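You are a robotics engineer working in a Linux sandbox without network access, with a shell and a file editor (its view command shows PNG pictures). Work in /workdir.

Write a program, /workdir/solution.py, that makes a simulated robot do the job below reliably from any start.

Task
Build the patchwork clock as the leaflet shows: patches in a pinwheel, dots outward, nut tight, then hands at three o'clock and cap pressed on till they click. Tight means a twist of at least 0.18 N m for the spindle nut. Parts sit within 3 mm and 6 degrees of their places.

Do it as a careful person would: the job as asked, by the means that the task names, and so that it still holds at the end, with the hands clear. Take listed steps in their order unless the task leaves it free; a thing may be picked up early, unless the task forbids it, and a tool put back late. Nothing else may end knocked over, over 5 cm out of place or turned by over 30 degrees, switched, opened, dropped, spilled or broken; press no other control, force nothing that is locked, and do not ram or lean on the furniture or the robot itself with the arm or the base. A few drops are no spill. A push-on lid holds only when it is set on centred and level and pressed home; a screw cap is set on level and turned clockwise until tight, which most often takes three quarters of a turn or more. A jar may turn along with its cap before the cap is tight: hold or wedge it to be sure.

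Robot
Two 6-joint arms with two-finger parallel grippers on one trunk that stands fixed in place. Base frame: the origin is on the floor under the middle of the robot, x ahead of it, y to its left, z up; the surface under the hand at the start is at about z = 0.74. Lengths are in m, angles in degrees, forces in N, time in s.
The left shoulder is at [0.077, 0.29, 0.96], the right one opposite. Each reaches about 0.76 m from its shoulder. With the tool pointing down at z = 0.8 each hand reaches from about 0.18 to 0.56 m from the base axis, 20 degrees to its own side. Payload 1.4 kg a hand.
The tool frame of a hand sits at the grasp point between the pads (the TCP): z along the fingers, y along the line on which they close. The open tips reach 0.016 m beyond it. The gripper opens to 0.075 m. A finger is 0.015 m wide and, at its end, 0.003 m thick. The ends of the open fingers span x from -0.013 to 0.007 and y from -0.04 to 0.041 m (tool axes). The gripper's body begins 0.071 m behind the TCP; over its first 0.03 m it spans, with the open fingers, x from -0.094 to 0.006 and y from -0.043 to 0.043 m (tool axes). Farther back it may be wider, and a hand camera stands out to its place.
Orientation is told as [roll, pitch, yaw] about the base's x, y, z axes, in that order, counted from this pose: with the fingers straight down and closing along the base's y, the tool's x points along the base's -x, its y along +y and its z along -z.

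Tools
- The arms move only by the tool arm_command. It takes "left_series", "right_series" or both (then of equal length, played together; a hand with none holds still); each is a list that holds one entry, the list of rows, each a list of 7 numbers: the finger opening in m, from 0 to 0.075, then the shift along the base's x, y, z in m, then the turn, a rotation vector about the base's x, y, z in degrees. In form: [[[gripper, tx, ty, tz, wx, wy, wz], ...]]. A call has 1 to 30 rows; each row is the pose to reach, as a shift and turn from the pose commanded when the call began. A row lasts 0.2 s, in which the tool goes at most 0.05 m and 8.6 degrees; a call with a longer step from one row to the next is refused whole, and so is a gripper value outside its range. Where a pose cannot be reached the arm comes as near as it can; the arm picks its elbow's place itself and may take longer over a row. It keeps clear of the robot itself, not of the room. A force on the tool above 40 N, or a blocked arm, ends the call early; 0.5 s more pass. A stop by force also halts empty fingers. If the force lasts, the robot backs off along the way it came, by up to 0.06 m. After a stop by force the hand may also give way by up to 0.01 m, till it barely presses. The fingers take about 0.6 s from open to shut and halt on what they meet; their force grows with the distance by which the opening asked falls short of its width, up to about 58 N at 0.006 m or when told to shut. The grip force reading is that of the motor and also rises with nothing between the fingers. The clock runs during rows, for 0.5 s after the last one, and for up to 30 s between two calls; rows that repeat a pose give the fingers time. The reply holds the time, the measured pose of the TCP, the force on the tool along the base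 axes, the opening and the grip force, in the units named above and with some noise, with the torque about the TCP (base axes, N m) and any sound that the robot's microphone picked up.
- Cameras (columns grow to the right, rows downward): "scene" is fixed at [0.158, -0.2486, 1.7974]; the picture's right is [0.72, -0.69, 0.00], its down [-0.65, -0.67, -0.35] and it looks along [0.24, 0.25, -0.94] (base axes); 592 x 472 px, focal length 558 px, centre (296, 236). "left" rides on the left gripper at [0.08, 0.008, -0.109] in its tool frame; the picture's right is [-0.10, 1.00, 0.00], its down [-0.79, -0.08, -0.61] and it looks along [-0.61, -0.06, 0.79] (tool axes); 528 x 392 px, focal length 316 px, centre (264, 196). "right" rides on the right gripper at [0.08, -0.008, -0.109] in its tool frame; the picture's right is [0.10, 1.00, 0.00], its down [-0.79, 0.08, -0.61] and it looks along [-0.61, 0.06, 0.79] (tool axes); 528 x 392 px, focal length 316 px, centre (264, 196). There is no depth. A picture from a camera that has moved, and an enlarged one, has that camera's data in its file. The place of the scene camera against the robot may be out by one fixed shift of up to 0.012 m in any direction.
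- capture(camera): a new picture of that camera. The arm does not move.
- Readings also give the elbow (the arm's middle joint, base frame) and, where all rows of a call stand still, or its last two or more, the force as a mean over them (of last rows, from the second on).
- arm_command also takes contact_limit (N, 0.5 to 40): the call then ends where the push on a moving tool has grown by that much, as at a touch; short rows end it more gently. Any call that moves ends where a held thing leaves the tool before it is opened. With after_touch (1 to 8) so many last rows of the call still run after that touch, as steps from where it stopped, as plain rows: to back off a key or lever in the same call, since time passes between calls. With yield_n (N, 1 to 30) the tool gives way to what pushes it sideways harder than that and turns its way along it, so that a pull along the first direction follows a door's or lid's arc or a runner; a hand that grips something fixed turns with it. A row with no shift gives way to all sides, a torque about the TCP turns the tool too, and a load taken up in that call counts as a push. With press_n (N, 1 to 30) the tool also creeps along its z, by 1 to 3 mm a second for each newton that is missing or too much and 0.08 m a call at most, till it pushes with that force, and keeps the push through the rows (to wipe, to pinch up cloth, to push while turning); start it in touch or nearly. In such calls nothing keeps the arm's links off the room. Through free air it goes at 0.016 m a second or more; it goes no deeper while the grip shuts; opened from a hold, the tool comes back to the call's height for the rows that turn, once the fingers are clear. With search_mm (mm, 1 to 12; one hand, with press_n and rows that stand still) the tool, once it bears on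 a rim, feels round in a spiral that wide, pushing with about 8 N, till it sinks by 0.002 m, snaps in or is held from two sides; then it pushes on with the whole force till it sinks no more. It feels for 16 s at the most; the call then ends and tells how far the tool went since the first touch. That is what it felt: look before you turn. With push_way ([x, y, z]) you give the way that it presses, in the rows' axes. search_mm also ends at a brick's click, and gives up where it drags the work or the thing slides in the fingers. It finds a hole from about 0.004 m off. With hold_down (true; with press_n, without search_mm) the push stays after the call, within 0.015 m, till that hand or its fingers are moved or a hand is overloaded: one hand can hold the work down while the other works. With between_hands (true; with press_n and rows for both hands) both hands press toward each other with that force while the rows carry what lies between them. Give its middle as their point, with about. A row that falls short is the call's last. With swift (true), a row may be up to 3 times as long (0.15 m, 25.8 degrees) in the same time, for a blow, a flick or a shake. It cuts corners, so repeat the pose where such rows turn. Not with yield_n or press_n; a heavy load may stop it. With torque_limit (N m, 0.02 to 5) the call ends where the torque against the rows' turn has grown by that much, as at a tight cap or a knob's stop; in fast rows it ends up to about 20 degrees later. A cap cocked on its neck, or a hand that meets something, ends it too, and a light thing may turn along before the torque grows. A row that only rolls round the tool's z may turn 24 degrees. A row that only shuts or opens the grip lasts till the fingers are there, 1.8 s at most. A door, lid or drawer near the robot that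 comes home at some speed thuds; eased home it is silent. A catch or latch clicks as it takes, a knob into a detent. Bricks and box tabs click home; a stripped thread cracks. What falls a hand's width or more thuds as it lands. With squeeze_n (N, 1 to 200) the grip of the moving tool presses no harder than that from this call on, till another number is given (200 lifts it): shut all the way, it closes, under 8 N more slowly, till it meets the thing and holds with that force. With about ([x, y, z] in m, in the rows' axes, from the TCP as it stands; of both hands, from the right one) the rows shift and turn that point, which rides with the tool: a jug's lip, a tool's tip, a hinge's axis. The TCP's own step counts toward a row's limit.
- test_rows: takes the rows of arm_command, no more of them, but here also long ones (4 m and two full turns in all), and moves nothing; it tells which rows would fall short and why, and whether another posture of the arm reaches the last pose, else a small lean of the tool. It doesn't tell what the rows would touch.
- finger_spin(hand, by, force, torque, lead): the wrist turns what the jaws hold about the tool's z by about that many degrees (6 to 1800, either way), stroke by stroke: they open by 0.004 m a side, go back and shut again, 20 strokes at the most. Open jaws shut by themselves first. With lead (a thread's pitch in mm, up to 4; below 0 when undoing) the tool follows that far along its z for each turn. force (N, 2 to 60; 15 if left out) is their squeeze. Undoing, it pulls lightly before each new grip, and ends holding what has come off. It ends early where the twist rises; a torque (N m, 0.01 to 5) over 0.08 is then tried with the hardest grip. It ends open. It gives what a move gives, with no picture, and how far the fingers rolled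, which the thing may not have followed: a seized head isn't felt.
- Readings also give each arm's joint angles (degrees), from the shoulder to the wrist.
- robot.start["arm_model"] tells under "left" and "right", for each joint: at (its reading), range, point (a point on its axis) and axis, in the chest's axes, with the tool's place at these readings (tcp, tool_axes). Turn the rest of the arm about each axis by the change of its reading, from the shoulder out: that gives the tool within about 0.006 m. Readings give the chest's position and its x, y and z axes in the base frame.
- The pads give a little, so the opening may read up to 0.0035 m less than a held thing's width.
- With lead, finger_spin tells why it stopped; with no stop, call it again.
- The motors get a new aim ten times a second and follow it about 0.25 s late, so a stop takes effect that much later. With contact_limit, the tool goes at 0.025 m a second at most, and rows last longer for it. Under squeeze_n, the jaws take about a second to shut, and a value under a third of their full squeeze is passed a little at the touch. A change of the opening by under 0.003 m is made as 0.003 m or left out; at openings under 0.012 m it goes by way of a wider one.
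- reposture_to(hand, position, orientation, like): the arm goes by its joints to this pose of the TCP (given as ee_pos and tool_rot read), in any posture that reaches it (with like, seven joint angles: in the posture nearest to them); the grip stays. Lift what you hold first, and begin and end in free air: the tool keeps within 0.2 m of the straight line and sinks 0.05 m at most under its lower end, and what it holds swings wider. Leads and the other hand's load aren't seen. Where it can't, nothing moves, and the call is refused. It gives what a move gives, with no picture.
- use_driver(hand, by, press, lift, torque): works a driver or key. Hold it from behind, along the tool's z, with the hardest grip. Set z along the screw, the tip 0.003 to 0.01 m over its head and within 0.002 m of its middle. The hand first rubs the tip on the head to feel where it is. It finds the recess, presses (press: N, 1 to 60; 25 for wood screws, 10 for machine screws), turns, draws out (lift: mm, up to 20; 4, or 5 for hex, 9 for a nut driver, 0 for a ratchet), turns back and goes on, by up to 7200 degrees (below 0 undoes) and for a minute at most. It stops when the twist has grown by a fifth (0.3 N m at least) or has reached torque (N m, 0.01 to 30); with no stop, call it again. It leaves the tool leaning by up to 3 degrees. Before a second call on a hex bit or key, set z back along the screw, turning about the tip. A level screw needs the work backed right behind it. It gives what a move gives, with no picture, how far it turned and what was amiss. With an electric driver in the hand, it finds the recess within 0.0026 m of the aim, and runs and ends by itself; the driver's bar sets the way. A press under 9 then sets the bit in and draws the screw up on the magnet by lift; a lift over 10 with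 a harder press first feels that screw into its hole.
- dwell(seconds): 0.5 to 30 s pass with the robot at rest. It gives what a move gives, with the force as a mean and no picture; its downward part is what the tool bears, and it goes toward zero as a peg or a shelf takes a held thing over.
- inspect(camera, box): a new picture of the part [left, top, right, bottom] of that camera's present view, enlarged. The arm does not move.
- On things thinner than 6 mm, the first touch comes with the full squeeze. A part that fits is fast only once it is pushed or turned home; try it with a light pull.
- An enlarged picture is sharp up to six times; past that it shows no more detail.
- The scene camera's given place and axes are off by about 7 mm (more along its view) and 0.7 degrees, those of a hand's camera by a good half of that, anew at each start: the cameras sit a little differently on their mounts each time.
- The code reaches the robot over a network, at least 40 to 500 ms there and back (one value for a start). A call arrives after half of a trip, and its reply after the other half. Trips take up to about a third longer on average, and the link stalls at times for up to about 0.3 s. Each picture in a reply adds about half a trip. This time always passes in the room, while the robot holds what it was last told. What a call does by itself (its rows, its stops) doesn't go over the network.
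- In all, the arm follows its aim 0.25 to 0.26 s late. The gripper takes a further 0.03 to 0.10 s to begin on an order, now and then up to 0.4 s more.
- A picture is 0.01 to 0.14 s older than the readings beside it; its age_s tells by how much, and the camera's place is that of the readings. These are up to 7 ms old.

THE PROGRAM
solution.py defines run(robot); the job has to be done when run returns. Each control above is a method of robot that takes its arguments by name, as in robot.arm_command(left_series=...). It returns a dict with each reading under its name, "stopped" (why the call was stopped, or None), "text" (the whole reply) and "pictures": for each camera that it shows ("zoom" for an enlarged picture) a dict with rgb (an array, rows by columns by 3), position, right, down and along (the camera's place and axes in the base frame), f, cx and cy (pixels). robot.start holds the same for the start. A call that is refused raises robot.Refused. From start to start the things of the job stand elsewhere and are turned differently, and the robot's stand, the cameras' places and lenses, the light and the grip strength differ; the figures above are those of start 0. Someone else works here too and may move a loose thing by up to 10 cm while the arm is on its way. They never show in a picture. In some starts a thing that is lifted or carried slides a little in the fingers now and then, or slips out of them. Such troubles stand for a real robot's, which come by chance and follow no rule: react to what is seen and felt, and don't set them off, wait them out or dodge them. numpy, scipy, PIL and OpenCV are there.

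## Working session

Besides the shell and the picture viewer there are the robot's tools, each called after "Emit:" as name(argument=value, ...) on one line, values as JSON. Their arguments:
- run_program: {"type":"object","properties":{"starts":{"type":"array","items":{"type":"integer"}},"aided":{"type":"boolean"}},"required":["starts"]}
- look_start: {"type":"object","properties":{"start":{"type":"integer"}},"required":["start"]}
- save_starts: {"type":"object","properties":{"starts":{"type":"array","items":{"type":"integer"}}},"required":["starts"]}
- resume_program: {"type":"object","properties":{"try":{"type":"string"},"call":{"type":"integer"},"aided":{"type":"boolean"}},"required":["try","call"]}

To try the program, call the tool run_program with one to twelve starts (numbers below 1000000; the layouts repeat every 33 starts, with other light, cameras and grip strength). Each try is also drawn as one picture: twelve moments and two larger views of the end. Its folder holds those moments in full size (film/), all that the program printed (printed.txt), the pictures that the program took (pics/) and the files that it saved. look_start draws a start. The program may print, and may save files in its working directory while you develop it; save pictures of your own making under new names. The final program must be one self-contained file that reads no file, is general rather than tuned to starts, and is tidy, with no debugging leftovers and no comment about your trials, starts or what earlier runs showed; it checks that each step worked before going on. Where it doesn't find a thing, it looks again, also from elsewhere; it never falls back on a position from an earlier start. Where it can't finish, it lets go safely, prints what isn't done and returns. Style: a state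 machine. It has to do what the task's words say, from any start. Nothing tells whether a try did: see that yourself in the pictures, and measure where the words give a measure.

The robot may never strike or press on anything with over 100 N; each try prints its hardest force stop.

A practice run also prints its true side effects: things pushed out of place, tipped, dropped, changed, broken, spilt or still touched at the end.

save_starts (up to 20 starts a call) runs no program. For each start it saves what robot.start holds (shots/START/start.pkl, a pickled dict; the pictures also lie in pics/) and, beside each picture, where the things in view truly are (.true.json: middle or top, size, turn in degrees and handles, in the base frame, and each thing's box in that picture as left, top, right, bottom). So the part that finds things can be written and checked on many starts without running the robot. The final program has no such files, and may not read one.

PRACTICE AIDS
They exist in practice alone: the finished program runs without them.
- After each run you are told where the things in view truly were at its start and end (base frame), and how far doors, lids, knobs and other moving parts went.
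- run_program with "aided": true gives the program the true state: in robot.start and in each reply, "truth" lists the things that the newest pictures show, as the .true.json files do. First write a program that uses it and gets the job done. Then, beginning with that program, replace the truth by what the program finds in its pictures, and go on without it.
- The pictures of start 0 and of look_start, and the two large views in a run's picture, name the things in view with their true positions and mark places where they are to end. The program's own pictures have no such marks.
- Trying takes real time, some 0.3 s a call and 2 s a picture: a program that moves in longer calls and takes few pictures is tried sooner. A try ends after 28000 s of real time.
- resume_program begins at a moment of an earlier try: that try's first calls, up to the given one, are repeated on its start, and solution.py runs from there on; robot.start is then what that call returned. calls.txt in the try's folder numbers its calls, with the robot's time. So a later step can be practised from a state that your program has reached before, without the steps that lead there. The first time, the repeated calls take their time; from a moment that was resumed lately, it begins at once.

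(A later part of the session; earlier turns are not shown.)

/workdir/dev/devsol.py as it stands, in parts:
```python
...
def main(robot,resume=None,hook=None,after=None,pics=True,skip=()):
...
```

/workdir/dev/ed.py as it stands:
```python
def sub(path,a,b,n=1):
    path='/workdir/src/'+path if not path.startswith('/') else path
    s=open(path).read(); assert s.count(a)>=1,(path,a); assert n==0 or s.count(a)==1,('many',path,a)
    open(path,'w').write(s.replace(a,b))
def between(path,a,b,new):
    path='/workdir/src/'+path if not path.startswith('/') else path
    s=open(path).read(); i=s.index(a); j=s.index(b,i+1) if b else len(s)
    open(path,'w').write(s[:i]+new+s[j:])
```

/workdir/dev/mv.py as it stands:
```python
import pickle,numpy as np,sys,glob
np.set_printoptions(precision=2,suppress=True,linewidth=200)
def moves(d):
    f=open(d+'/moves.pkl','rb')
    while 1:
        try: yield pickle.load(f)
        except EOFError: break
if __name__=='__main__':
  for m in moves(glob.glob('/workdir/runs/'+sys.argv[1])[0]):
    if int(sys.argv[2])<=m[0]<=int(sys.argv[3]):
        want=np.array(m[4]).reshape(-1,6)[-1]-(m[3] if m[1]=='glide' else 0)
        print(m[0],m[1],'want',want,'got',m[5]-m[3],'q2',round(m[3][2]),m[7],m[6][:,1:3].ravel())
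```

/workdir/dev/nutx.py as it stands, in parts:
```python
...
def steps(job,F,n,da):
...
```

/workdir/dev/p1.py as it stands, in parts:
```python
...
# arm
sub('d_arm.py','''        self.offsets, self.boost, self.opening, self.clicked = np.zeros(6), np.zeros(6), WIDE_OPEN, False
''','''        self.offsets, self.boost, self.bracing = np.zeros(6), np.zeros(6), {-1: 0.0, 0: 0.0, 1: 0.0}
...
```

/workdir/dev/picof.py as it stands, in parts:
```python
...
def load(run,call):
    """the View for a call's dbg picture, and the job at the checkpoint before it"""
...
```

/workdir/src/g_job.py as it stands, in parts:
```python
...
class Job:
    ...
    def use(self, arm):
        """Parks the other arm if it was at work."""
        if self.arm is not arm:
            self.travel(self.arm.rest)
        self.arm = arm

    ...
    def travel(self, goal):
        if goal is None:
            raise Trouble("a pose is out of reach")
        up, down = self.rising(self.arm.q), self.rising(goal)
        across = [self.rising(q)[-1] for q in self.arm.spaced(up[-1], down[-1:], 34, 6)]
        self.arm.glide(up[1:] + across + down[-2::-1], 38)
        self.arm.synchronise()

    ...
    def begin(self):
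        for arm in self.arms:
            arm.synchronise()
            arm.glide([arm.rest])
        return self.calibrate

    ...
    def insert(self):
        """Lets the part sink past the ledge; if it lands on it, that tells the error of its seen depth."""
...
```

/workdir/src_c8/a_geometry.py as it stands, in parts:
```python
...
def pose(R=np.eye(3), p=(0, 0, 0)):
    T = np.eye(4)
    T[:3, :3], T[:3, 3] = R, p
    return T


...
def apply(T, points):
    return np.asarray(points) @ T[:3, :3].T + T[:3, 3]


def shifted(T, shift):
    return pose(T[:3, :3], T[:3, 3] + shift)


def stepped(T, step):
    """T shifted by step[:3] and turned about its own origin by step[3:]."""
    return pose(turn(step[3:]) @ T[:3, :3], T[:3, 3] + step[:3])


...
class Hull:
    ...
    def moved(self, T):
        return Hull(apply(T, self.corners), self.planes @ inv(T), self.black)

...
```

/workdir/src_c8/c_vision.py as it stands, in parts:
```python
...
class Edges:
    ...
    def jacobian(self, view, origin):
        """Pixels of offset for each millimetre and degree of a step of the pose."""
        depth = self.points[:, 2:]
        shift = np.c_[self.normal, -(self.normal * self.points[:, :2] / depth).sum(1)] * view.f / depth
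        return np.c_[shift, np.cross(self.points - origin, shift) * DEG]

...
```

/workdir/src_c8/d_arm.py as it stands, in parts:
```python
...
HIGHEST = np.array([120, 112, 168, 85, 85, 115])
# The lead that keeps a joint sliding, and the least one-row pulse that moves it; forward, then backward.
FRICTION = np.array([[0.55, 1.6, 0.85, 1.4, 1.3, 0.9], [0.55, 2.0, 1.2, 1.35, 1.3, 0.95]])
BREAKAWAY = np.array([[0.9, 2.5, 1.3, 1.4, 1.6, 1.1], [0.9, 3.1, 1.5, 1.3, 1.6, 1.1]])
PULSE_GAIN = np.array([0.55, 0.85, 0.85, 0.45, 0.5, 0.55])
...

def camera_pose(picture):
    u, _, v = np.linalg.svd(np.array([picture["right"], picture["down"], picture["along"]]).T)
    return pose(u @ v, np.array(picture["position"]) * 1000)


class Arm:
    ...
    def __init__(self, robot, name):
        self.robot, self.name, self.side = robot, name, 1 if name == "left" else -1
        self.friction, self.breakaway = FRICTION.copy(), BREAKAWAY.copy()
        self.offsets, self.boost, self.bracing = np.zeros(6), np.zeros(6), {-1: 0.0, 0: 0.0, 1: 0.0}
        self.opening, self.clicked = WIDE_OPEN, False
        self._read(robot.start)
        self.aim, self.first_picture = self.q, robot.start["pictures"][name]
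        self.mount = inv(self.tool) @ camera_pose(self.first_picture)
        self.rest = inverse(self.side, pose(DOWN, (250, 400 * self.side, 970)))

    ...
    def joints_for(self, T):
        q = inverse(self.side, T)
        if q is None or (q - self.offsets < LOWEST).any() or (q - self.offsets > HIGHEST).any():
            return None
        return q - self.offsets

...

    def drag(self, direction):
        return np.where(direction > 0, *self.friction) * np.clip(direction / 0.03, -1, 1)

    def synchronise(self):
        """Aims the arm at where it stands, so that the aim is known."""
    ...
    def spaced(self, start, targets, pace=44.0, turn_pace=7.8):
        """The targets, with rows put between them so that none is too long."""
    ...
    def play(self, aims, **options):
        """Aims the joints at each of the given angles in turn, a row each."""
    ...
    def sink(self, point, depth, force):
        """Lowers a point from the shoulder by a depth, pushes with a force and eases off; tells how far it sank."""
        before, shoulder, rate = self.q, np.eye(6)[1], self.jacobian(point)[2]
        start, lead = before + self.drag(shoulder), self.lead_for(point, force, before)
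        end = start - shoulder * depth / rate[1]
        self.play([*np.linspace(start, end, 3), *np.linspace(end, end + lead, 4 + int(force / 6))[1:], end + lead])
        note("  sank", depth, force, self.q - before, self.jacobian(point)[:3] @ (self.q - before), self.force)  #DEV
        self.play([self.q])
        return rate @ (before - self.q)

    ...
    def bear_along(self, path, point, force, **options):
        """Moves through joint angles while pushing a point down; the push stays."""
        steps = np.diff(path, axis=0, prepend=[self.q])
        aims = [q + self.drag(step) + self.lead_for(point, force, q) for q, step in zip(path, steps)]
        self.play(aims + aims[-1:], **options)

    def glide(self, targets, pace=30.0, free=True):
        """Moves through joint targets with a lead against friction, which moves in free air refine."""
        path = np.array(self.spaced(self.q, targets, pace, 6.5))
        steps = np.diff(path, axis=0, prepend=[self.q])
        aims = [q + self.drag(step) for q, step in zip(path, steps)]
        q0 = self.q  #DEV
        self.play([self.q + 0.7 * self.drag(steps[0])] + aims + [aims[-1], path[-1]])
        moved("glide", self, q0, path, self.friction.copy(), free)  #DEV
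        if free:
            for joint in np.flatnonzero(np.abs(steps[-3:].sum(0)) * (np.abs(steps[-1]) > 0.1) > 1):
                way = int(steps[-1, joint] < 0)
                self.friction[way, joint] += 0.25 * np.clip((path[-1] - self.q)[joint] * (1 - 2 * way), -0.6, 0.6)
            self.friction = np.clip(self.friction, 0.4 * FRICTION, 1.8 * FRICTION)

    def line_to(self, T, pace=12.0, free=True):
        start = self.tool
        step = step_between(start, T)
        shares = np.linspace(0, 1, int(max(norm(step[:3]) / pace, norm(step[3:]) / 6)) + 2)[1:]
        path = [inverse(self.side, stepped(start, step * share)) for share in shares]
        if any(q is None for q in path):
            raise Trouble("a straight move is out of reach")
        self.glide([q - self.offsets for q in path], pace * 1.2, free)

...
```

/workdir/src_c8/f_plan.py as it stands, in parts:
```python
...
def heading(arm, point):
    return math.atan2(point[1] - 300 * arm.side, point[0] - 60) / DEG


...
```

```bash
cd /workdir/dev; cat > gl.py <<'E'
from mv import *
import sys;sys.path.insert(0,'/workdir/src')
R=[]
for d in sorted(glob.glob('/workdir/runs/'+sys.argv[1]+'*')):
    prev=None
    for m in moves(d):
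        if m[1]=='glide':
            path=np.array(m[4]);want=path[-1]-m[3]
            R.append((len(path),want,m[5]-m[3],m[6],m[7],m[3],d))
n=np.array([r[0] for r in R]);W=np.array([r[1] for r in R]);G=np.array([r[2] for r in R]);free=np.array([r[4] for r in R]);Q=np.array([r[5] for r in R])
print(np.bincount(np.minimum(n,12)))
for j in range(6):
  for sg in(1,-1):
    out=[]
    for lo,hi in((1,1),(2,2),(3,4),(5,8),(9,99)):
      for a,b in((0.2,0.7),(0.7,1.4),(1.4,2.5),(2.5,999)):
        k=(n>=lo)&(n<=hi)&(W[:,j]*sg>a)&(W[:,j]*sg<=b)&free
        if k.sum()>7: e=(G-W)[k,j]*sg;out.append(f'n{lo}>{a}:{e.mean():+.2f}±{e.std():.2f}({k.sum()})')
    print(j,sg,' '.join(out))
E
python3 gl.py 034
```

```text
[  0 158 671 625 290  32 152 121  47  38  95  54 778]
0 1 n1>0.2:-0.12±0.11(20) n1>0.7:-0.06±0.13(15) n2>0.2:-0.18±0.17(82) n2>0.7:-0.08±0.13(18) n3>0.2:-0.19±0.21(37) n3>0.7:-0.07±0.15(19) n3>2.5:+0.00±0.18(28) n5>0.2:-0.05±0.09(29) n5>2.5:-0.01±0.20(50) n9>0.2:-0.14±0.07(73) n9>1.4:-0.10±0.11(9) n9>2.5:+0.02±0.20(440)
0 -1 n1>0.2:-0.08±0.10(25) n1>0.7:-0.02±0.14(21) n2>0.2:-0.06±0.11(77) n2>0.7:-0.07±0.09(29) n3>0.2:-0.08±0.07(39) n3>0.7:-0.04±0.10(15) n3>2.5:+0.01±0.17(17) n5>0.2:-0.09±0.13(27) n5>0.7:-0.02±0.06(10) n5>2.5:-0.01±0.21(68) n9>0.2:-0.04±0.18(8) n9>2.5:+0.02±0.18(376)
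1 1 n1>2.5:+0.15±0.54(23) n2>0.2:-0.20±0.31(19) n2>0.7:-0.30±0.47(49) n2>1.4:-0.46±0.71(107) n2>2.5:+0.03±0.29(126) n3>0.2:-0.36±0.39(13) n3>0.7:-0.44±0.52(22) n3>1.4:-0.42±0.51(31) n3>2.5:+0.01±0.36(66) n5>0.7:-0.08±0.44(14) n5>1.4:-0.23±0.28(25) n5>2.5:-0.05±0.36(105) n9>0.7:+0.09±0.55(10) n9>1.4:+0.03±0.47(21) n9>2.5:-0.10±0.55(390)
1 -1 n1>0.2:-0.33±0.17(18) n1>0.7:-0.65±0.25(16) n1>1.4:-0.85±0.38(13) n1>2.5:-0.60±0.41(9) n2>0.2:-0.25±0.18(9) n2>0.7:-0.47±0.45(17) n2>2.5:-0.03±0.50(19) n3>0.2:-0.31±0.59(14) n3>0.7:-0.82±0.37(20) n3>1.4:-0.65±0.47(41) n3>2.5:-0.13±0.45(103) n5>2.5:+0.06±0.52(88) n9>0.2:-0.07±0.30(12) n9>0.7:-0.15±0.40(24) n9>1.4:-0.02±0.38(42) n9>2.5:+0.07±0.52(450)
2 1 n1>1.4:-0.22±0.35(12) n1>2.5:+0.00±0.40(31) n2>0.2:-0.15±0.39(62) n2>0.7:-0.09±0.40(55) n2>1.4:-0.01±0.37(45) n2>2.5:-0.10±0.43(44) n3>0.2:-0.17±0.42(11) n3>0.7:-0.54±0.47(12) n3>1.4:-0.08±0.53(13) n3>2.5:+0.13±0.54(72) n5>2.5:+0.00±0.46(183) n9>0.2:+0.04±0.36(14) n9>0.7:+0.18±0.49(22) n9>1.4:+0.15±0.58(39) n9>2.5:-0.02±0.45(454)
2 -1 n1>2.5:+0.02±0.68(36) n2>0.2:+0.17±0.33(30) n2>0.7:-0.04±0.38(31) n2>1.4:+0.03±0.43(17) n2>2.5:-0.16±0.67(57) n3>0.2:+0.13±0.44(13) n3>0.7:-0.22±0.25(8) n3>2.5:+0.04±0.57(174) n5>2.5:+0.07±0.63(59) n9>0.2:+0.43±0.65(10) n9>0.7:+0.18±0.72(16) n9>1.4:+0.03±0.66(17) n9>2.5:-0.07±0.66(387)
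3 1 n1>0.2:+0.33±0.30(15) n1>2.5:-0.12±0.38(30) n2>2.5:-0.27±0.38(43) n3>0.7:-0.76±0.69(9) n3>2.5:-0.20±0.39(156) n5>2.5:-0.05±0.43(60) n9>0.2:+0.26±0.37(21) n9>0.7:+0.33±0.49(22) n9>1.4:+0.32±0.57(27) n9>2.5:+0.10±0.49(384)
3 -1 n1>0.2:+0.21±0.22(15) n1>1.4:-0.04±0.28(11) n1>2.5:-0.07±0.45(34) n2>0.7:-0.22±0.74(32) n2>1.4:-0.16±0.88(88) n2>2.5:+0.04±0.29(176) n3>0.7:+0.71±0.30(10) n3>1.4:+0.34±0.28(34) n3>2.5:+0.02±0.46(90) n5>2.5:+0.00±0.38(172) n9>0.2:+0.30±0.64(10) n9>0.7:+0.35±0.60(22) n9>1.4:+0.28±0.47(31) n9>2.5:-0.13±0.39(437)
4 1 n1>0.2:+0.08±0.09(14) n1>1.4:+0.01±0.13(23) n2>0.2:+0.10±0.20(92) n2>0.7:+0.13±0.15(17) n3>0.2:+0.21±0.14(41) n5>0.2:+0.25±0.15(58) n5>0.7:+0.10±0.12(9) n5>2.5:-0.41±0.31(36) n9>0.2:+0.31±0.32(27) n9>0.7:+0.24±0.16(31) n9>1.4:+0.19±0.20(28) n9>2.5:-0.16±0.26(429)
4 -1 n1>0.2:+0.09±0.19(20) n1>1.4:-0.06±0.13(24) n2>0.2:+0.15±0.15(78) n2>0.7:+0.06±0.18(15) n3>0.2:+0.19±0.14(58) n3>0.7:-0.52±0.49(11) n5>0.2:+0.25±0.13(27) n5>0.7:+0.16±0.14(23) n5>2.5:-0.28±0.31(35) n9>0.2:+0.19±0.33(26) n9>0.7:+0.24±0.21(22) n9>1.4:+0.20±0.28(28) n9>2.5:-0.13±0.32(312)
5 1 n1>0.2:+0.31±0.17(23) n1>0.7:+0.20±0.20(10) n2>0.2:+0.24±0.19(69) n2>0.7:+0.25±0.18(35) n3>0.2:+0.32±0.18(46) n3>0.7:+0.26±0.23(18) n5>0.2:+0.33±0.21(25) n5>0.7:+0.29±0.21(50) n5>2.5:-0.31±0.34(54) n9>2.5:-0.46±0.36(544)
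5 -1 n1>0.2:+0.22±0.15(36) n1>0.7:+0.17±0.12(12) n2>0.2:+0.23±0.16(78) n2>0.7:+0.20±0.22(34) n3>0.2:+0.23±0.26(46) n3>0.7:+0.24±0.25(27) n3>2.5:-0.33±0.31(10) n5>0.2:+0.35±0.22(26) n5>0.7:+0.30±0.15(34) n5>2.5:-0.16±0.33(35) n9>2.5:-0.40±0.34(406)
```

```bash
cd /workdir; cat > solution.py <<'E'
import sys; sys.path.insert(0,'/workdir/dev')
from devsol import *
def after(job,state):
    job.begin();rng=np.random.default_rng(1);out=[]
    for arm in job.arms:
        job.use(arm)
        for place in ((430,0,900),(500,70*arm.side,900)):
            T0=pose(rz(heading(arm,place))@ry(-10)@DOWN,place);job.travel(arm.joints_for(T0))
            for k in range(48):
                tip=apply(arm.tool,12*Z)
                if k%3==0: arm.sink(tip,1,2)
                goal=stepped(pose(p=place),np.r_[rng.normal(size=3)*(1.5,1.5,3),rng.normal(size=3)*1.3])@shifted(T0,-np.array(place))
                ch=arm.joints_for(goal)-arm.q
                if np.abs(ch).max()<1.5: ch*=1.6/np.abs(ch).max()
                path=np.array(arm.spaced(arm.q,[arm.q+ch],8,6.5));steps=np.diff(path,axis=0,prepend=[arm.q])
                aims=[q+arm.drag(s) for q,s in zip(path,steps)];q0=arm.q;v=k%4
                if v==0: rows=[q0+.7*arm.drag(steps[0])]+aims+[aims[-1],path[-1]]
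                if v==1: rows=[q0+.7*arm.drag(steps[0])]+aims+[aims[-1]]*4+[path[-1]]
                if v==2:
                    e=np.zeros(6);e[1]=.4 if ch[1]>0 else -.7
                    rows=[q0+.7*arm.drag(steps[0])]+[a+e for a in aims]+[aims[-1]+e,path[-1]]
                if v==3:
                    e=np.zeros(6);e[1]=.4 if ch[1]>0 else -.7
                    d=arm.drag(ch)+e
                    rows=[q0+.7*d]+list(np.linspace(q0+d,q0+ch+d,5))+[q0+ch+d,path[-1]]
                arm.play(rows);out.append((v,len(path),ch,arm.q-q0,arm.jacobian(tip),arm.friction.copy(),k%3==0))
    pickle.dump(out,open('g.pkl','wb'))
def run(robot):
    main(robot,after=after,pics=False)
E
```

```text
(no output)
```

Emit:
run_program(starts=[19,20,28,5], aided=true)

```text
start 19: the program ran to its end; ended at 171 s after 92 calls; force stops 0; side effects: none; picture: runs/035_start19/film.png
truly, at the start (base frame, m): clock board middle [0.46, -0.01, 0.782], turned -91.0 degrees; clock patch middle [0.433, 0.128, 0.758], turned 99.0 degrees; clock patch middle [0.356, 0.259, 0.756], turned -102.0 degrees; clock patch middle [0.598, 0.207, 0.752], turned 132.0 degrees; clock patch middle [0.515, 0.265, 0.758], turned 0.0 degrees; hour strip middle [0.585, -0.154, 0.753], turned 110.0 degrees; hour strip middle [0.55, -0.202, 0.753], turned -90.0 degrees; hour strip middle [0.56, -0.26, 0.753], turned -87.0 degrees; hour strip middle [0.421, -0.334, 0.753], turned 166.0 degrees; centre square middle [0.49, -0.337, 0.755], turned -90.0 degrees; spindle nut middle [0.492, -0.263, 0.75], turned -29.0 degrees; hour hand middle [0.437, -0.188, 0.75], turned -41.0 degrees; minute hand middle [0.365, -0.278, 0.755], turned -86.0 degrees; spindle cap middle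 [0.46, -0.3, 0.752], turned 180.0 degrees; clock parts board middle [0.48, -0.23, 0.746], turned -90.0 degrees; patch board middle [0.465, 0.215, 0.743], turned -90.0 degrees
truly, at the end (base frame, m): clock board middle [0.46, -0.01, 0.782], turned -91.0 degrees; clock patch middle [0.433, 0.128, 0.758], turned 99.0 degrees; clock patch middle [0.356, 0.259, 0.756], turned -102.0 degrees; clock patch middle [0.598, 0.207, 0.752], turned 132.0 degrees; clock patch middle [0.515, 0.265, 0.758], turned 0.0 degrees; hour strip middle [0.585, -0.154, 0.753], turned 110.0 degrees; hour strip middle [0.55, -0.202, 0.753], turned -90.0 degrees; hour strip middle [0.56, -0.26, 0.753], turned -87.0 degrees; hour strip middle [0.421, -0.334, 0.753], turned 166.0 degrees; centre square middle [0.49, -0.337, 0.755], turned -90.0 degrees; spindle nut middle [0.492, -0.263, 0.75], turned -29.0 degrees; hour hand middle [0.437, -0.188, 0.75], turned -41.0 degrees; minute hand middle [0.365, -0.278, 0.755], turned -86.0 degrees; spindle cap middle [0.46, -0.3, 0.752], turned 180.0 degrees; patch board middle [0.465, 0.215, 0.743], turned -90.0 degrees; clock leaflet middle [0.771, -0.009, 0.873], turned -95.0 degrees
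Traceback (most recent call last):
  File "/workdir/dev/devsol.py", line 12, in main
    if after: after(job,state)
              ~~~~~^^^^^^^^^^^
  File "solution.py", line 13, in after
    ch=arm.joints_for(goal)-arm.q
       ~~~~~~~~~~~~~~~~~~~~^~~~~~
TypeError: unsupported operand type(s) for -: 'NoneType' and 'float'

start 20: the program ran to its end; ended at 161 s after 92 calls; force stops 0; side effects: none; picture: runs/035_start20/film.png
truly, at the start (base frame, m): clock board middle [0.457, -0.05, 0.782], turned -90.0 degrees; clock patch middle [0.371, 0.081, 0.758], turned -103.0 degrees; clock patch middle [0.369, 0.254, 0.758], turned 19.0 degrees; clock patch middle [0.582, 0.111, 0.752], turned -7.0 degrees; clock patch middle [0.558, 0.25, 0.758], turned 126.0 degrees; hour strip middle [0.556, -0.178, 0.753], turned 138.0 degrees; hour strip middle [0.501, -0.283, 0.753], turned 177.0 degrees; hour strip middle [0.565, -0.296, 0.753], turned 80.0 degrees; hour strip middle [0.554, -0.379, 0.753], turned 108.0 degrees; centre square middle [0.424, -0.383, 0.755], turned 153.0 degrees; spindle nut middle [0.45, -0.218, 0.75], turned -161.0 degrees; hour hand middle [0.393, -0.205, 0.757], turned -94.0 degrees; minute hand middle [0.325, -0.325, 0.744], turned 140.0 degrees; spindle cap middle [0.491, -0.356, 0.752], turned 52.0 degrees; patch board middle [0.465, 0.165, 0.743], turned -90.0 degrees; clock parts board middle [0.483, -0.277, 0.746], turned -94.0 degrees
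truly, at the end (base frame, m): clock board middle [0.457, -0.05, 0.782], turned -90.0 degrees; clock patch middle [0.371, 0.081, 0.758], turned -103.0 degrees; clock patch middle [0.369, 0.254, 0.758], turned 19.0 degrees; clock patch middle [0.582, 0.111, 0.752], turned -7.0 degrees; clock patch middle [0.558, 0.25, 0.758], turned 126.0 degrees; hour strip middle [0.556, -0.178, 0.753], turned 138.0 degrees; hour strip middle [0.501, -0.283, 0.753], turned 177.0 degrees; hour strip middle [0.565, -0.296, 0.753], turned 80.0 degrees; hour strip middle [0.554, -0.379, 0.753], turned 108.0 degrees; centre square middle [0.424, -0.383, 0.755], turned 153.0 degrees; spindle nut middle [0.45, -0.218, 0.75], turned -161.0 degrees; hour hand middle [0.393, -0.205, 0.757], turned -94.0 degrees; minute hand middle [0.325, -0.325, 0.744], turned 140.0 degrees; spindle cap middle [0.491, -0.356, 0.752], turned 52.0 degrees; patch board middle [0.465, 0.165, 0.743], turned -90.0 degrees; clock leaflet middle [0.749, -0.083, 0.873], turned -84.0 degrees
Traceback (most recent call last):
  File "/workdir/dev/devsol.py", line 12, in main
    if after: after(job,state)
              ~~~~~^^^^^^^^^^^
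  File "solution.py", line 13, in after
    ch=arm.joints_for(goal)-arm.q
       ~~~~~~~~~~~~~~~~~~~~^~~~~~
TypeError: unsupported operand type(s) for -: 'NoneType' and 'float'

start 28: the program ran to its end; ended at 148 s after 92 calls; force stops 0; side effects: none; picture: runs/035_start28/film.png
truly, at the start (base frame, m): clock board middle [0.507, 0.1, 0.782], turned -90.0 degrees; clock patch middle [0.472, 0.297, 0.758], turned -169.0 degrees; clock patch middle [0.48, 0.441, 0.755], turned -120.0 degrees; clock patch middle [0.631, 0.244, 0.755], turned -118.0 degrees; clock patch middle [0.603, 0.353, 0.758], turned -111.0 degrees; hour strip middle [0.561, -0.023, 0.753], turned 140.0 degrees; hour strip middle [0.6, -0.102, 0.753], turned -90.0 degrees; hour strip middle [0.6, -0.158, 0.753], turned -90.0 degrees; hour strip middle [0.6, -0.214, 0.753], turned -90.0 degrees; centre square middle [0.46, -0.027, 0.755], turned -155.0 degrees; spindle nut middle [0.513, -0.157, 0.75], turned -94.0 degrees; hour hand middle [0.412, -0.094, 0.75], turned -81.0 degrees; minute hand middle [0.298, -0.209, 0.744], turned -175.0 degrees; spindle cap middle [0.521, -0.234, 0.752], turned -170.0 degrees; patch board middle [0.515, 0.322, 0.743], turned -90.0 degrees
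truly, at the end (base frame, m): clock board middle [0.507, 0.1, 0.782], turned -90.0 degrees; clock patch middle [0.472, 0.297, 0.758], turned -169.0 degrees; clock patch middle [0.48, 0.441, 0.755], turned -120.0 degrees; clock patch middle [0.631, 0.244, 0.755], turned -118.0 degrees; clock patch middle [0.603, 0.353, 0.758], turned -111.0 degrees; hour strip middle [0.561, -0.023, 0.753], turned 140.0 degrees; hour strip middle [0.6, -0.102, 0.753], turned -90.0 degrees; hour strip middle [0.6, -0.158, 0.753], turned -90.0 degrees; hour strip middle [0.6, -0.214, 0.753], turned -90.0 degrees; centre square middle [0.46, -0.027, 0.755], turned -155.0 degrees; spindle nut middle [0.513, -0.157, 0.75], turned -94.0 degrees; hour hand middle [0.412, -0.094, 0.75], turned -81.0 degrees; minute hand middle [0.298, -0.209, 0.744], turned -175.0 degrees; spindle cap middle [0.521, -0.234, 0.752], turned -170.0 degrees; clock parts board middle [0.53, -0.13, 0.746], turned -90.0 degrees; patch board middle [0.515, 0.322, 0.743], turned -90.0 degrees
Traceback (most recent call last):
  File "/workdir/dev/devsol.py", line 12, in main
    if after: after(job,state)
              ~~~~~^^^^^^^^^^^
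  File "solution.py", line 13, in after
    ch=arm.joints_for(goal)-arm.q
       ~~~~~~~~~~~~~~~~~~~~^~~~~~
TypeError: unsupported operand type(s) for -: 'NoneType' and 'float'

start 5: the program ran to its end; ended at 157 s after 92 calls; force stops 0; side effects: none; picture: runs/035_start5/film.png
truly, at the start (base frame, m): clock board middle [0.497, 0.107, 0.782], turned -92.0 degrees; clock patch middle [0.473, 0.285, 0.758], turned -32.0 degrees; clock patch middle [0.485, 0.433, 0.752], turned -106.0 degrees; clock patch middle [0.643, 0.269, 0.752], turned 165.0 degrees; clock patch middle [0.562, 0.3, 0.758], turned -173.0 degrees; hour strip middle [0.6, -0.046, 0.753], turned -90.0 degrees; hour strip middle [0.497, -0.068, 0.753], turned 131.0 degrees; hour strip middle [0.635, -0.175, 0.753], turned 156.0 degrees; hour strip middle [0.58, -0.237, 0.753], turned -83.0 degrees; centre square middle [0.478, -0.174, 0.755], turned -88.0 degrees; spindle nut middle [0.544, -0.125, 0.75], turned 27.0 degrees; hour hand middle [0.408, -0.089, 0.748], turned -87.0 degrees; minute hand middle [0.398, -0.174, 0.748], turned -154.0 degrees; spindle cap middle [0.51, -0.2, 0.752], turned 180.0 degrees; patch board middle [0.515, 0.315, 0.743], turned -90.0 degrees
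truly, at the end (base frame, m): clock board middle [0.497, 0.107, 0.782], turned -92.0 degrees; clock patch middle [0.473, 0.285, 0.758], turned -32.0 degrees; clock patch middle [0.485, 0.433, 0.752], turned -106.0 degrees; clock patch middle [0.643, 0.269, 0.752], turned 165.0 degrees; clock patch middle [0.562, 0.3, 0.758], turned -173.0 degrees; hour strip middle [0.497, -0.068, 0.753], turned 131.0 degrees; hour strip middle [0.635, -0.175, 0.753], turned 156.0 degrees; hour strip middle [0.58, -0.237, 0.753], turned -83.0 degrees; centre square middle [0.478, -0.174, 0.755], turned -88.0 degrees; spindle nut middle [0.544, -0.125, 0.75], turned 27.0 degrees; hour hand middle [0.408, -0.089, 0.748], turned -87.0 degrees; minute hand middle [0.398, -0.174, 0.748], turned -154.0 degrees; spindle cap middle [0.51, -0.2, 0.752], turned 180.0 degrees; clock parts board middle [0.53, -0.13, 0.746], turned -90.0 degrees; patch board middle [0.515, 0.315, 0.743], turned -90.0 degrees; clock leaflet middle [0.83, 0.136, 0.873], turned -97.0 degrees
Traceback (most recent call last):
  File "/workdir/dev/devsol.py", line 12, in main
    if after: after(job,state)
              ~~~~~^^^^^^^^^^^
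  File "solution.py", line 13, in after
    ch=arm.joints_for(goal)-arm.q
       ~~~~~~~~~~~~~~~~~~~~^~~~~~
TypeError: unsupported operand type(s) for -: 'NoneType' and 'float'
```

```bash
cd /workdir; sed -i 's/((430,0,900),(500,70\*arm.side,900))/((400,30*arm.side,875),(460,70*arm.side,875))/' solution.py; rm -rf runs/035_*
```

```text
(no output)
```

Emit:
run_program(starts=[19,20,28], aided=true)

```text
start 19: the program ran to its end; ended at 611 s after 335 calls; force stops 0; side effects: none; picture: runs/036_start19/film.png
truly, at the start (base frame, m): clock board middle [0.46, -0.01, 0.782], turned -91.0 degrees; clock patch middle [0.433, 0.128, 0.758], turned 99.0 degrees; clock patch middle [0.356, 0.259, 0.756], turned -102.0 degrees; clock patch middle [0.598, 0.207, 0.752], turned 132.0 degrees; clock patch middle [0.515, 0.265, 0.758], turned 0.0 degrees; hour strip middle [0.585, -0.154, 0.753], turned 110.0 degrees; hour strip middle [0.55, -0.202, 0.753], turned -90.0 degrees; hour strip middle [0.56, -0.26, 0.753], turned -87.0 degrees; hour strip middle [0.421, -0.334, 0.753], turned 166.0 degrees; centre square middle [0.49, -0.337, 0.755], turned -90.0 degrees; spindle nut middle [0.492, -0.263, 0.75], turned -29.0 degrees; hour hand middle [0.437, -0.188, 0.75], turned -41.0 degrees; minute hand middle [0.365, -0.278, 0.755], turned -86.0 degrees; spindle cap middle [0.46, -0.3, 0.752], turned 180.0 degrees; clock parts board middle [0.48, -0.23, 0.746], turned -90.0 degrees; patch board middle [0.465, 0.215, 0.743], turned -90.0 degrees
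truly, at the end (base frame, m): clock board middle [0.46, -0.01, 0.782], turned -91.0 degrees; clock patch middle [0.433, 0.128, 0.758], turned 99.0 degrees; clock patch middle [0.356, 0.259, 0.756], turned -102.0 degrees; clock patch middle [0.598, 0.207, 0.752], turned 132.0 degrees; clock patch middle [0.515, 0.265, 0.758], turned 0.0 degrees; hour strip middle [0.585, -0.154, 0.753], turned 110.0 degrees; hour strip middle [0.55, -0.202, 0.753], turned -90.0 degrees; hour strip middle [0.56, -0.26, 0.753], turned -87.0 degrees; hour strip middle [0.421, -0.334, 0.753], turned 166.0 degrees; centre square middle [0.49, -0.337, 0.755], turned -90.0 degrees; spindle nut middle [0.492, -0.263, 0.75], turned -29.0 degrees; hour hand middle [0.437, -0.188, 0.75], turned -41.0 degrees; clock parts board middle [0.48, -0.23, 0.746], turned -90.0 degrees; clock leaflet middle [0.771, -0.009, 0.873], turned -95.0 degrees; patch board middle [0.465, 0.215, 0.743], turned -90.0 degrees

start 20: the program ran to its end; ended at 583 s after 335 calls; force stops 0; side effects: none; picture: runs/036_start20/film.png
truly, at the start (base frame, m): clock board middle [0.457, -0.05, 0.782], turned -90.0 degrees; clock patch middle [0.371, 0.081, 0.758], turned -103.0 degrees; clock patch middle [0.369, 0.254, 0.758], turned 19.0 degrees; clock patch middle [0.582, 0.111, 0.752], turned -7.0 degrees; clock patch middle [0.558, 0.25, 0.758], turned 126.0 degrees; hour strip middle [0.556, -0.178, 0.753], turned 138.0 degrees; hour strip middle [0.501, -0.283, 0.753], turned 177.0 degrees; hour strip middle [0.565, -0.296, 0.753], turned 80.0 degrees; hour strip middle [0.554, -0.379, 0.753], turned 108.0 degrees; centre square middle [0.424, -0.383, 0.755], turned 153.0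 degrees; spindle nut middle [0.45, -0.218, 0.75], turned -161.0 degrees; hour hand middle [0.393, -0.205, 0.757], turned -94.0 degrees; minute hand middle [0.325, -0.325, 0.744], turned 140.0 degrees; spindle cap middle [0.491, -0.356, 0.752], turned 52.0 degrees; patch board middle [0.465, 0.165, 0.743], turned -90.0 degrees; clock parts board middle [0.483, -0.277, 0.746], turned -94.0 degrees
truly, at the end (base frame, m): clock board middle [0.457, -0.05, 0.782], turned -90.0 degrees; clock patch middle [0.371, 0.081, 0.758], turned -103.0 degrees; clock patch middle [0.369, 0.254, 0.758], turned 19.0 degrees; clock patch middle [0.582, 0.111, 0.752], turned -7.0 degrees; clock patch middle [0.558, 0.25, 0.758], turned 126.0 degrees; hour strip middle [0.556, -0.178, 0.753], turned 138.0 degrees; hour strip middle [0.501, -0.283, 0.753], turned 177.0 degrees; hour strip middle [0.565, -0.296, 0.753], turned 80.0 degrees; hour strip middle [0.554, -0.379, 0.753], turned 108.0 degrees; centre square middle [0.424, -0.383, 0.755], turned 153.0 degrees; spindle nut middle [0.45, -0.218, 0.75], turned -161.0 degrees; hour hand middle [0.393, -0.205, 0.757], turned -94.0 degrees; minute hand middle [0.325, -0.325, 0.744], turned 140.0 degrees; spindle cap middle [0.491, -0.356, 0.752], turned 52.0 degrees; clock parts board middle [0.483, -0.277, 0.746], turned -94.0 degrees; patch board middle [0.465, 0.165, 0.743], turned -90.0 degrees

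start 28: the program ran to its end; ended at 545 s after 335 calls; force stops 0; side effects: none; picture: runs/036_start28/film.png
truly, at the start (base frame, m): clock board middle [0.507, 0.1, 0.782], turned -90.0 degrees; clock patch middle [0.472, 0.297, 0.758], turned -169.0 degrees; clock patch middle [0.48, 0.441, 0.755], turned -120.0 degrees; clock patch middle [0.631, 0.244, 0.755], turned -118.0 degrees; clock patch middle [0.603, 0.353, 0.758], turned -111.0 degrees; hour strip middle [0.561, -0.023, 0.753], turned 140.0 degrees; hour strip middle [0.6, -0.102, 0.753], turned -90.0 degrees; hour strip middle [0.6, -0.158, 0.753], turned -90.0 degrees; hour strip middle [0.6, -0.214, 0.753], turned -90.0 degrees; centre square middle [0.46, -0.027, 0.755], turned -155.0 degrees; spindle nut middle [0.513, -0.157, 0.75], turned -94.0 degrees; hour hand middle [0.412, -0.094, 0.75], turned -81.0 degrees; minute hand middle [0.298, -0.209, 0.744], turned -175.0 degrees; spindle cap middle [0.521, -0.234, 0.752], turned -170.0 degrees; patch board middle [0.515, 0.322, 0.743], turned -90.0 degrees
truly, at the end (base frame, m): clock board middle [0.507, 0.1, 0.782], turned -90.0 degrees; clock patch middle [0.472, 0.297, 0.758], turned -169.0 degrees; clock patch middle [0.48, 0.441, 0.755], turned -120.0 degrees; clock patch middle [0.631, 0.244, 0.755], turned -118.0 degrees; clock patch middle [0.603, 0.353, 0.758], turned -111.0 degrees; hour strip middle [0.561, -0.023, 0.753], turned 140.0 degrees; hour strip middle [0.6, -0.102, 0.753], turned -90.0 degrees; hour strip middle [0.6, -0.158, 0.753], turned -90.0 degrees; hour strip middle [0.6, -0.214, 0.753], turned -90.0 degrees; centre square middle [0.46, -0.027, 0.755], turned -155.0 degrees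; spindle nut middle [0.513, -0.157, 0.75], turned -94.0 degrees; hour hand middle [0.412, -0.094, 0.75], turned -81.0 degrees; minute hand middle [0.298, -0.209, 0.744], turned -175.0 degrees; spindle cap middle [0.521, -0.234, 0.752], turned -170.0 degrees; clock parts board middle [0.53, -0.13, 0.746], turned -90.0 degrees; patch board middle [0.515, 0.322, 0.743], turned -90.0 degrees
```

```bash
cd /workdir/dev; cat > g2.py <<'E'
import pickle,glob,sys,numpy as np
np.set_printoptions(precision=2,suppress=True,linewidth=200)
R=[r for f in glob.glob('/workdir/runs/'+sys.argv[1]+'*/g.pkl') for r in pickle.load(open(f,'rb'))]
V=np.array([r[0] for r in R]);W=np.array([r[2] for r in R]);G=np.array([r[3] for r in R]);E=np.array([r[4]@(r[3]-r[2]) for r in R]);S=np.array([r[6] for r in R])
for v in sorted(set(V)):
    k=V==v;print(v,k.sum(),'rms',np.sqrt((E[k]**2).mean(0)),'mean z',E[k,2].mean().round(2),'min z',np.sort(E[k,2])[:3],'joint rms',np.sqrt(((G-W)[k]**2).mean(0)),'signed',((G-W)*np.sign(W))[k].mean(0))
    for j in (1,2,3):
      print('    ',j,' '.join(f'{a}..{b}:{(G-W)[m,j].mean():+.2f}±{(G-W)[m,j].std():.2f}({m.sum()})' for a,b in((-99,-2.5),(-2.5,-1.2),(-1.2,-.2),(.2,1.2),(1.2,2.5),(2.5,99)) for m in [k&(W[:,j]>a)&(W[:,j]<=b)] if m.any()))
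E
python3 g2.py 036
```

```text
0 144 rms [1.57 1.22 3.17 0.31 0.54 0.21] mean z -1.35 min z [-7.72 -7.31 -7.15] joint rms [0.12 0.46 0.38 0.33 0.21 0.21] signed [-0.05 -0.34 -0.01 -0.1  -0.1  -0.08]
     1 -99..-2.5:+0.39±0.37(17) -2.5..-1.2:+0.56±0.30(35) -1.2..-0.2:+0.45±0.22(24) 0.2..1.2:-0.09±0.20(28) 1.2..2.5:-0.21±0.20(13) 2.5..99:-0.29±0.29(19)
     2 -99..-2.5:+0.15±0.43(32) -2.5..-1.2:-0.29±0.43(12) -1.2..-0.2:-0.00±0.34(12) 0.2..1.2:+0.04±0.30(25) 1.2..2.5:-0.06±0.33(20) 2.5..99:-0.06±0.37(29)
     3 -99..-2.5:+0.37±0.23(31) -2.5..-1.2:+0.09±0.14(19) -1.2..-0.2:-0.11±0.22(15) 0.2..1.2:+0.16±0.21(16) 1.2..2.5:+0.12±0.25(15) 2.5..99:-0.31±0.25(33)
1 144 rms [1.36 1.14 2.66 0.24 0.33 0.2 ] mean z -1.46 min z [-6.07 -5.91 -5.78] joint rms [0.1  0.36 0.42 0.35 0.19 0.17] signed [-0.02 -0.25  0.08  0.24  0.14  0.11]
     1 -99..-2.5:+0.28±0.27(19) -2.5..-1.2:+0.36±0.23(42) -1.2..-0.2:+0.30±0.23(26) 0.2..1.2:-0.08±0.20(15) 1.2..2.5:-0.13±0.25(16) 2.5..99:-0.24±0.26(20)
     2 -99..-2.5:+0.14±0.38(42) -2.5..-1.2:-0.13±0.38(13) -1.2..-0.2:-0.46±0.60(7) 0.2..1.2:+0.27±0.40(14) 1.2..2.5:+0.23±0.37(24) 2.5..99:+0.05±0.28(39)
     3 -99..-2.5:-0.19±0.19(43) -2.5..-1.2:-0.37±0.23(16) -1.2..-0.2:-0.30±0.18(9) 0.2..1.2:+0.32±0.35(12) 1.2..2.5:+0.37±0.20(16) 2.5..99:+0.17±0.25(41)
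2 144 rms [1.25 1.11 2.55 0.25 0.32 0.21] mean z 0.02 min z [-4.23 -3.98 -3.65] joint rms [0.1  0.36 0.41 0.34 0.21 0.21] signed [-0.05  0.22 -0.04 -0.11 -0.1  -0.11]
     1 -99..-2.5:-0.27±0.32(26) -2.5..-1.2:-0.19±0.34(19) -1.2..-0.2:-0.05±0.30(18) 0.2..1.2:+0.27±0.25(36) 1.2..2.5:+0.27±0.23(24) 2.5..99:+0.11±0.14(12)
     2 -99..-2.5:+0.05±0.33(36) -2.5..-1.2:+0.14±0.45(19) -1.2..-0.2:-0.18±0.36(26) 0.2..1.2:+0.07±0.43(5) 1.2..2.5:-0.01±0.38(18) 2.5..99:-0.24±0.36(35)
     3 -99..-2.5:+0.39±0.23(36) -2.5..-1.2:+0.18±0.24(17) -1.2..-0.2:-0.09±0.20(13) 0.2..1.2:+0.16±0.28(14) 1.2..2.5:-0.00±0.20(17) 2.5..99:-0.19±0.28(31)
3 144 rms [1.06 1.08 1.94 0.23 0.28 0.17] mean z 0.07 min z [-4.31 -3.56 -3.33] joint rms [0.11 0.29 0.33 0.27 0.15 0.16] signed [-0.06  0.19 -0.01  0.09  0.04  0.04]
     1 -99..-2.5:-0.10±0.16(24) -2.5..-1.2:-0.12±0.22(22) -1.2..-0.2:-0.19±0.19(32) 0.2..1.2:+0.27±0.20(24) 1.2..2.5:+0.15±0.22(16) 2.5..99:+0.21±0.20(16)
     2 -99..-2.5:-0.04±0.38(38) -2.5..-1.2:-0.03±0.38(24) -1.2..-0.2:-0.19±0.07(7) 0.2..1.2:+0.08±0.19(21) 1.2..2.5:-0.10±0.26(20) 2.5..99:-0.16±0.32(32)
     3 -99..-2.5:+0.10±0.24(28) -2.5..-1.2:+0.02±0.16(21) -1.2..-0.2:-0.15±0.21(20) 0.2..1.2:+0.31±0.20(13) 1.2..2.5:+0.21±0.24(24) 2.5..99:+0.09±0.24(32)
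```

```bash
cd /workdir/dev && python3 - <<'E'
from ed import *
sub('d_arm.py','''# The lead that keeps a joint sliding, and the least one-row pulse that moves it; forward, then backward.
FRICTION = np.array([[0.55, 1.6, 0.85, 1.4, 1.3, 0.9], [0.55, 2.0, 1.2, 1.35, 1.3, 0.95]])
''','''# The leads that keep a joint sliding and creeping, and the least one-row pulse that moves it; forward, then backward.
SLIDING = np.array([[0.55, 1.6, 0.85, 1.4, 1.3, 0.9], [0.55, 2.0, 1.2, 1.35, 1.3, 0.95]])
CREEPING = np.array([[0.6, 1.8, 0.85, 1.2, 1.25, 0.85], [0.6, 2.5, 1.15, 1.35, 1.25, 0.9]])
''')
sub('d_arm.py','self.friction, self.breakaway = FRICTION.copy(), BREAKAWAY.copy()','self.sliding, self.creeping, self.breakaway = SLIDING.copy(), CREEPING.copy(), BREAKAWAY.copy()')
sub('d_arm.py','''    def drag(self, direction):
        return np.where(direction > 0, *self.friction) * np.clip(direction / 0.03, -1, 1)

''','')
sub('d_arm.py','''def camera_pose(picture):''','''def drag(leads, direction):
    return np.where(direction > 0, *leads) * np.clip(direction / 0.03, -1, 1)


def camera_pose(picture):''')
sub('d_arm.py','before + self.drag(shoulder)','before + drag(self.sliding, shoulder)')
sub('d_arm.py','q + self.drag(step) + self.lead_for','q + drag(self.sliding, step) + self.lead_for')
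between('d_arm.py','''        path = np.array(self.spaced(self.q, targets, pace, 6.5))''','    def line_to','''        if np.abs(targets - self.q).max() < 6:
            path, leads, usual = np.linspace(self.q, targets[-1], 6)[1:], self.creeping, CREEPING
        else:
            path, leads, usual = np.array(self.spaced(self.q, targets, pace, 6.5)), self.sliding, SLIDING
        steps = np.diff(path, axis=0, prepend=[self.q])
        aims = list(path + drag(leads, steps))
        q0 = self.q  #DEV
        self.play([self.q + 0.7 * drag(leads, steps[0])] + aims + [aims[-1], path[-1]])
        moved("glide", self, q0, path, leads.copy(), free)  #DEV
        if free:
            for joint in np.flatnonzero(np.abs(steps[-3:].sum(0)) * (np.abs(steps[-1]) > 0.1) > 0.7):
                way = int(steps[-1, joint] < 0)
                leads[way, joint] += 0.25 * np.clip((path[-1] - self.q)[joint] * (1 - 2 * way), -0.6, 0.6)
            np.clip(leads, 0.4 * usual, 1.8 * usual, out=leads)

''')
E
grep -n "friction\|FRICTION\|\.drag" /workdir/src/*.py; sed -n 1,16p /workdir/src/b_shapes.py
```

```text
/workdir/src/d_arm.py:75:    """One arm, steered joint by joint so that each joint's friction can be allowed for."""
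/workdir/src/d_arm.py:194:        """Moves through joint targets with a lead against friction, which moves in free air refine."""
/workdir/src/g_job.py:12:TIGHT_READING = 0.42  # N m; the reading holds up to 0.2 N m of the wrist's own friction
from a_geometry import *  #DEV


# ---------------------------------------------------------------- what the things look like

OUTLINE, CREASE, LIGHT_INSIDE, DARK_INSIDE = range(4)
BODY, LIGHT, OTHER = 1, 2, 3
TABLE = 740.0
CLOCK_FLOOR = TABLE + 30
PITCH = 40.5
SPINDLE_TOP = 55.0
THREAD_LEAD = 1.5
SPINDLE_STEPS = [(SPINDLE_TOP, 1.6), (49.0, 2.6), (39.0, 3.6), (28.5, 5.0)]  # top and radius of each step
RIM_DOTS = np.array([rz(90 * quarter) @ (76, 43.88 * side, 4.45) for quarter in range(4) for side in (-1, 1)])
```

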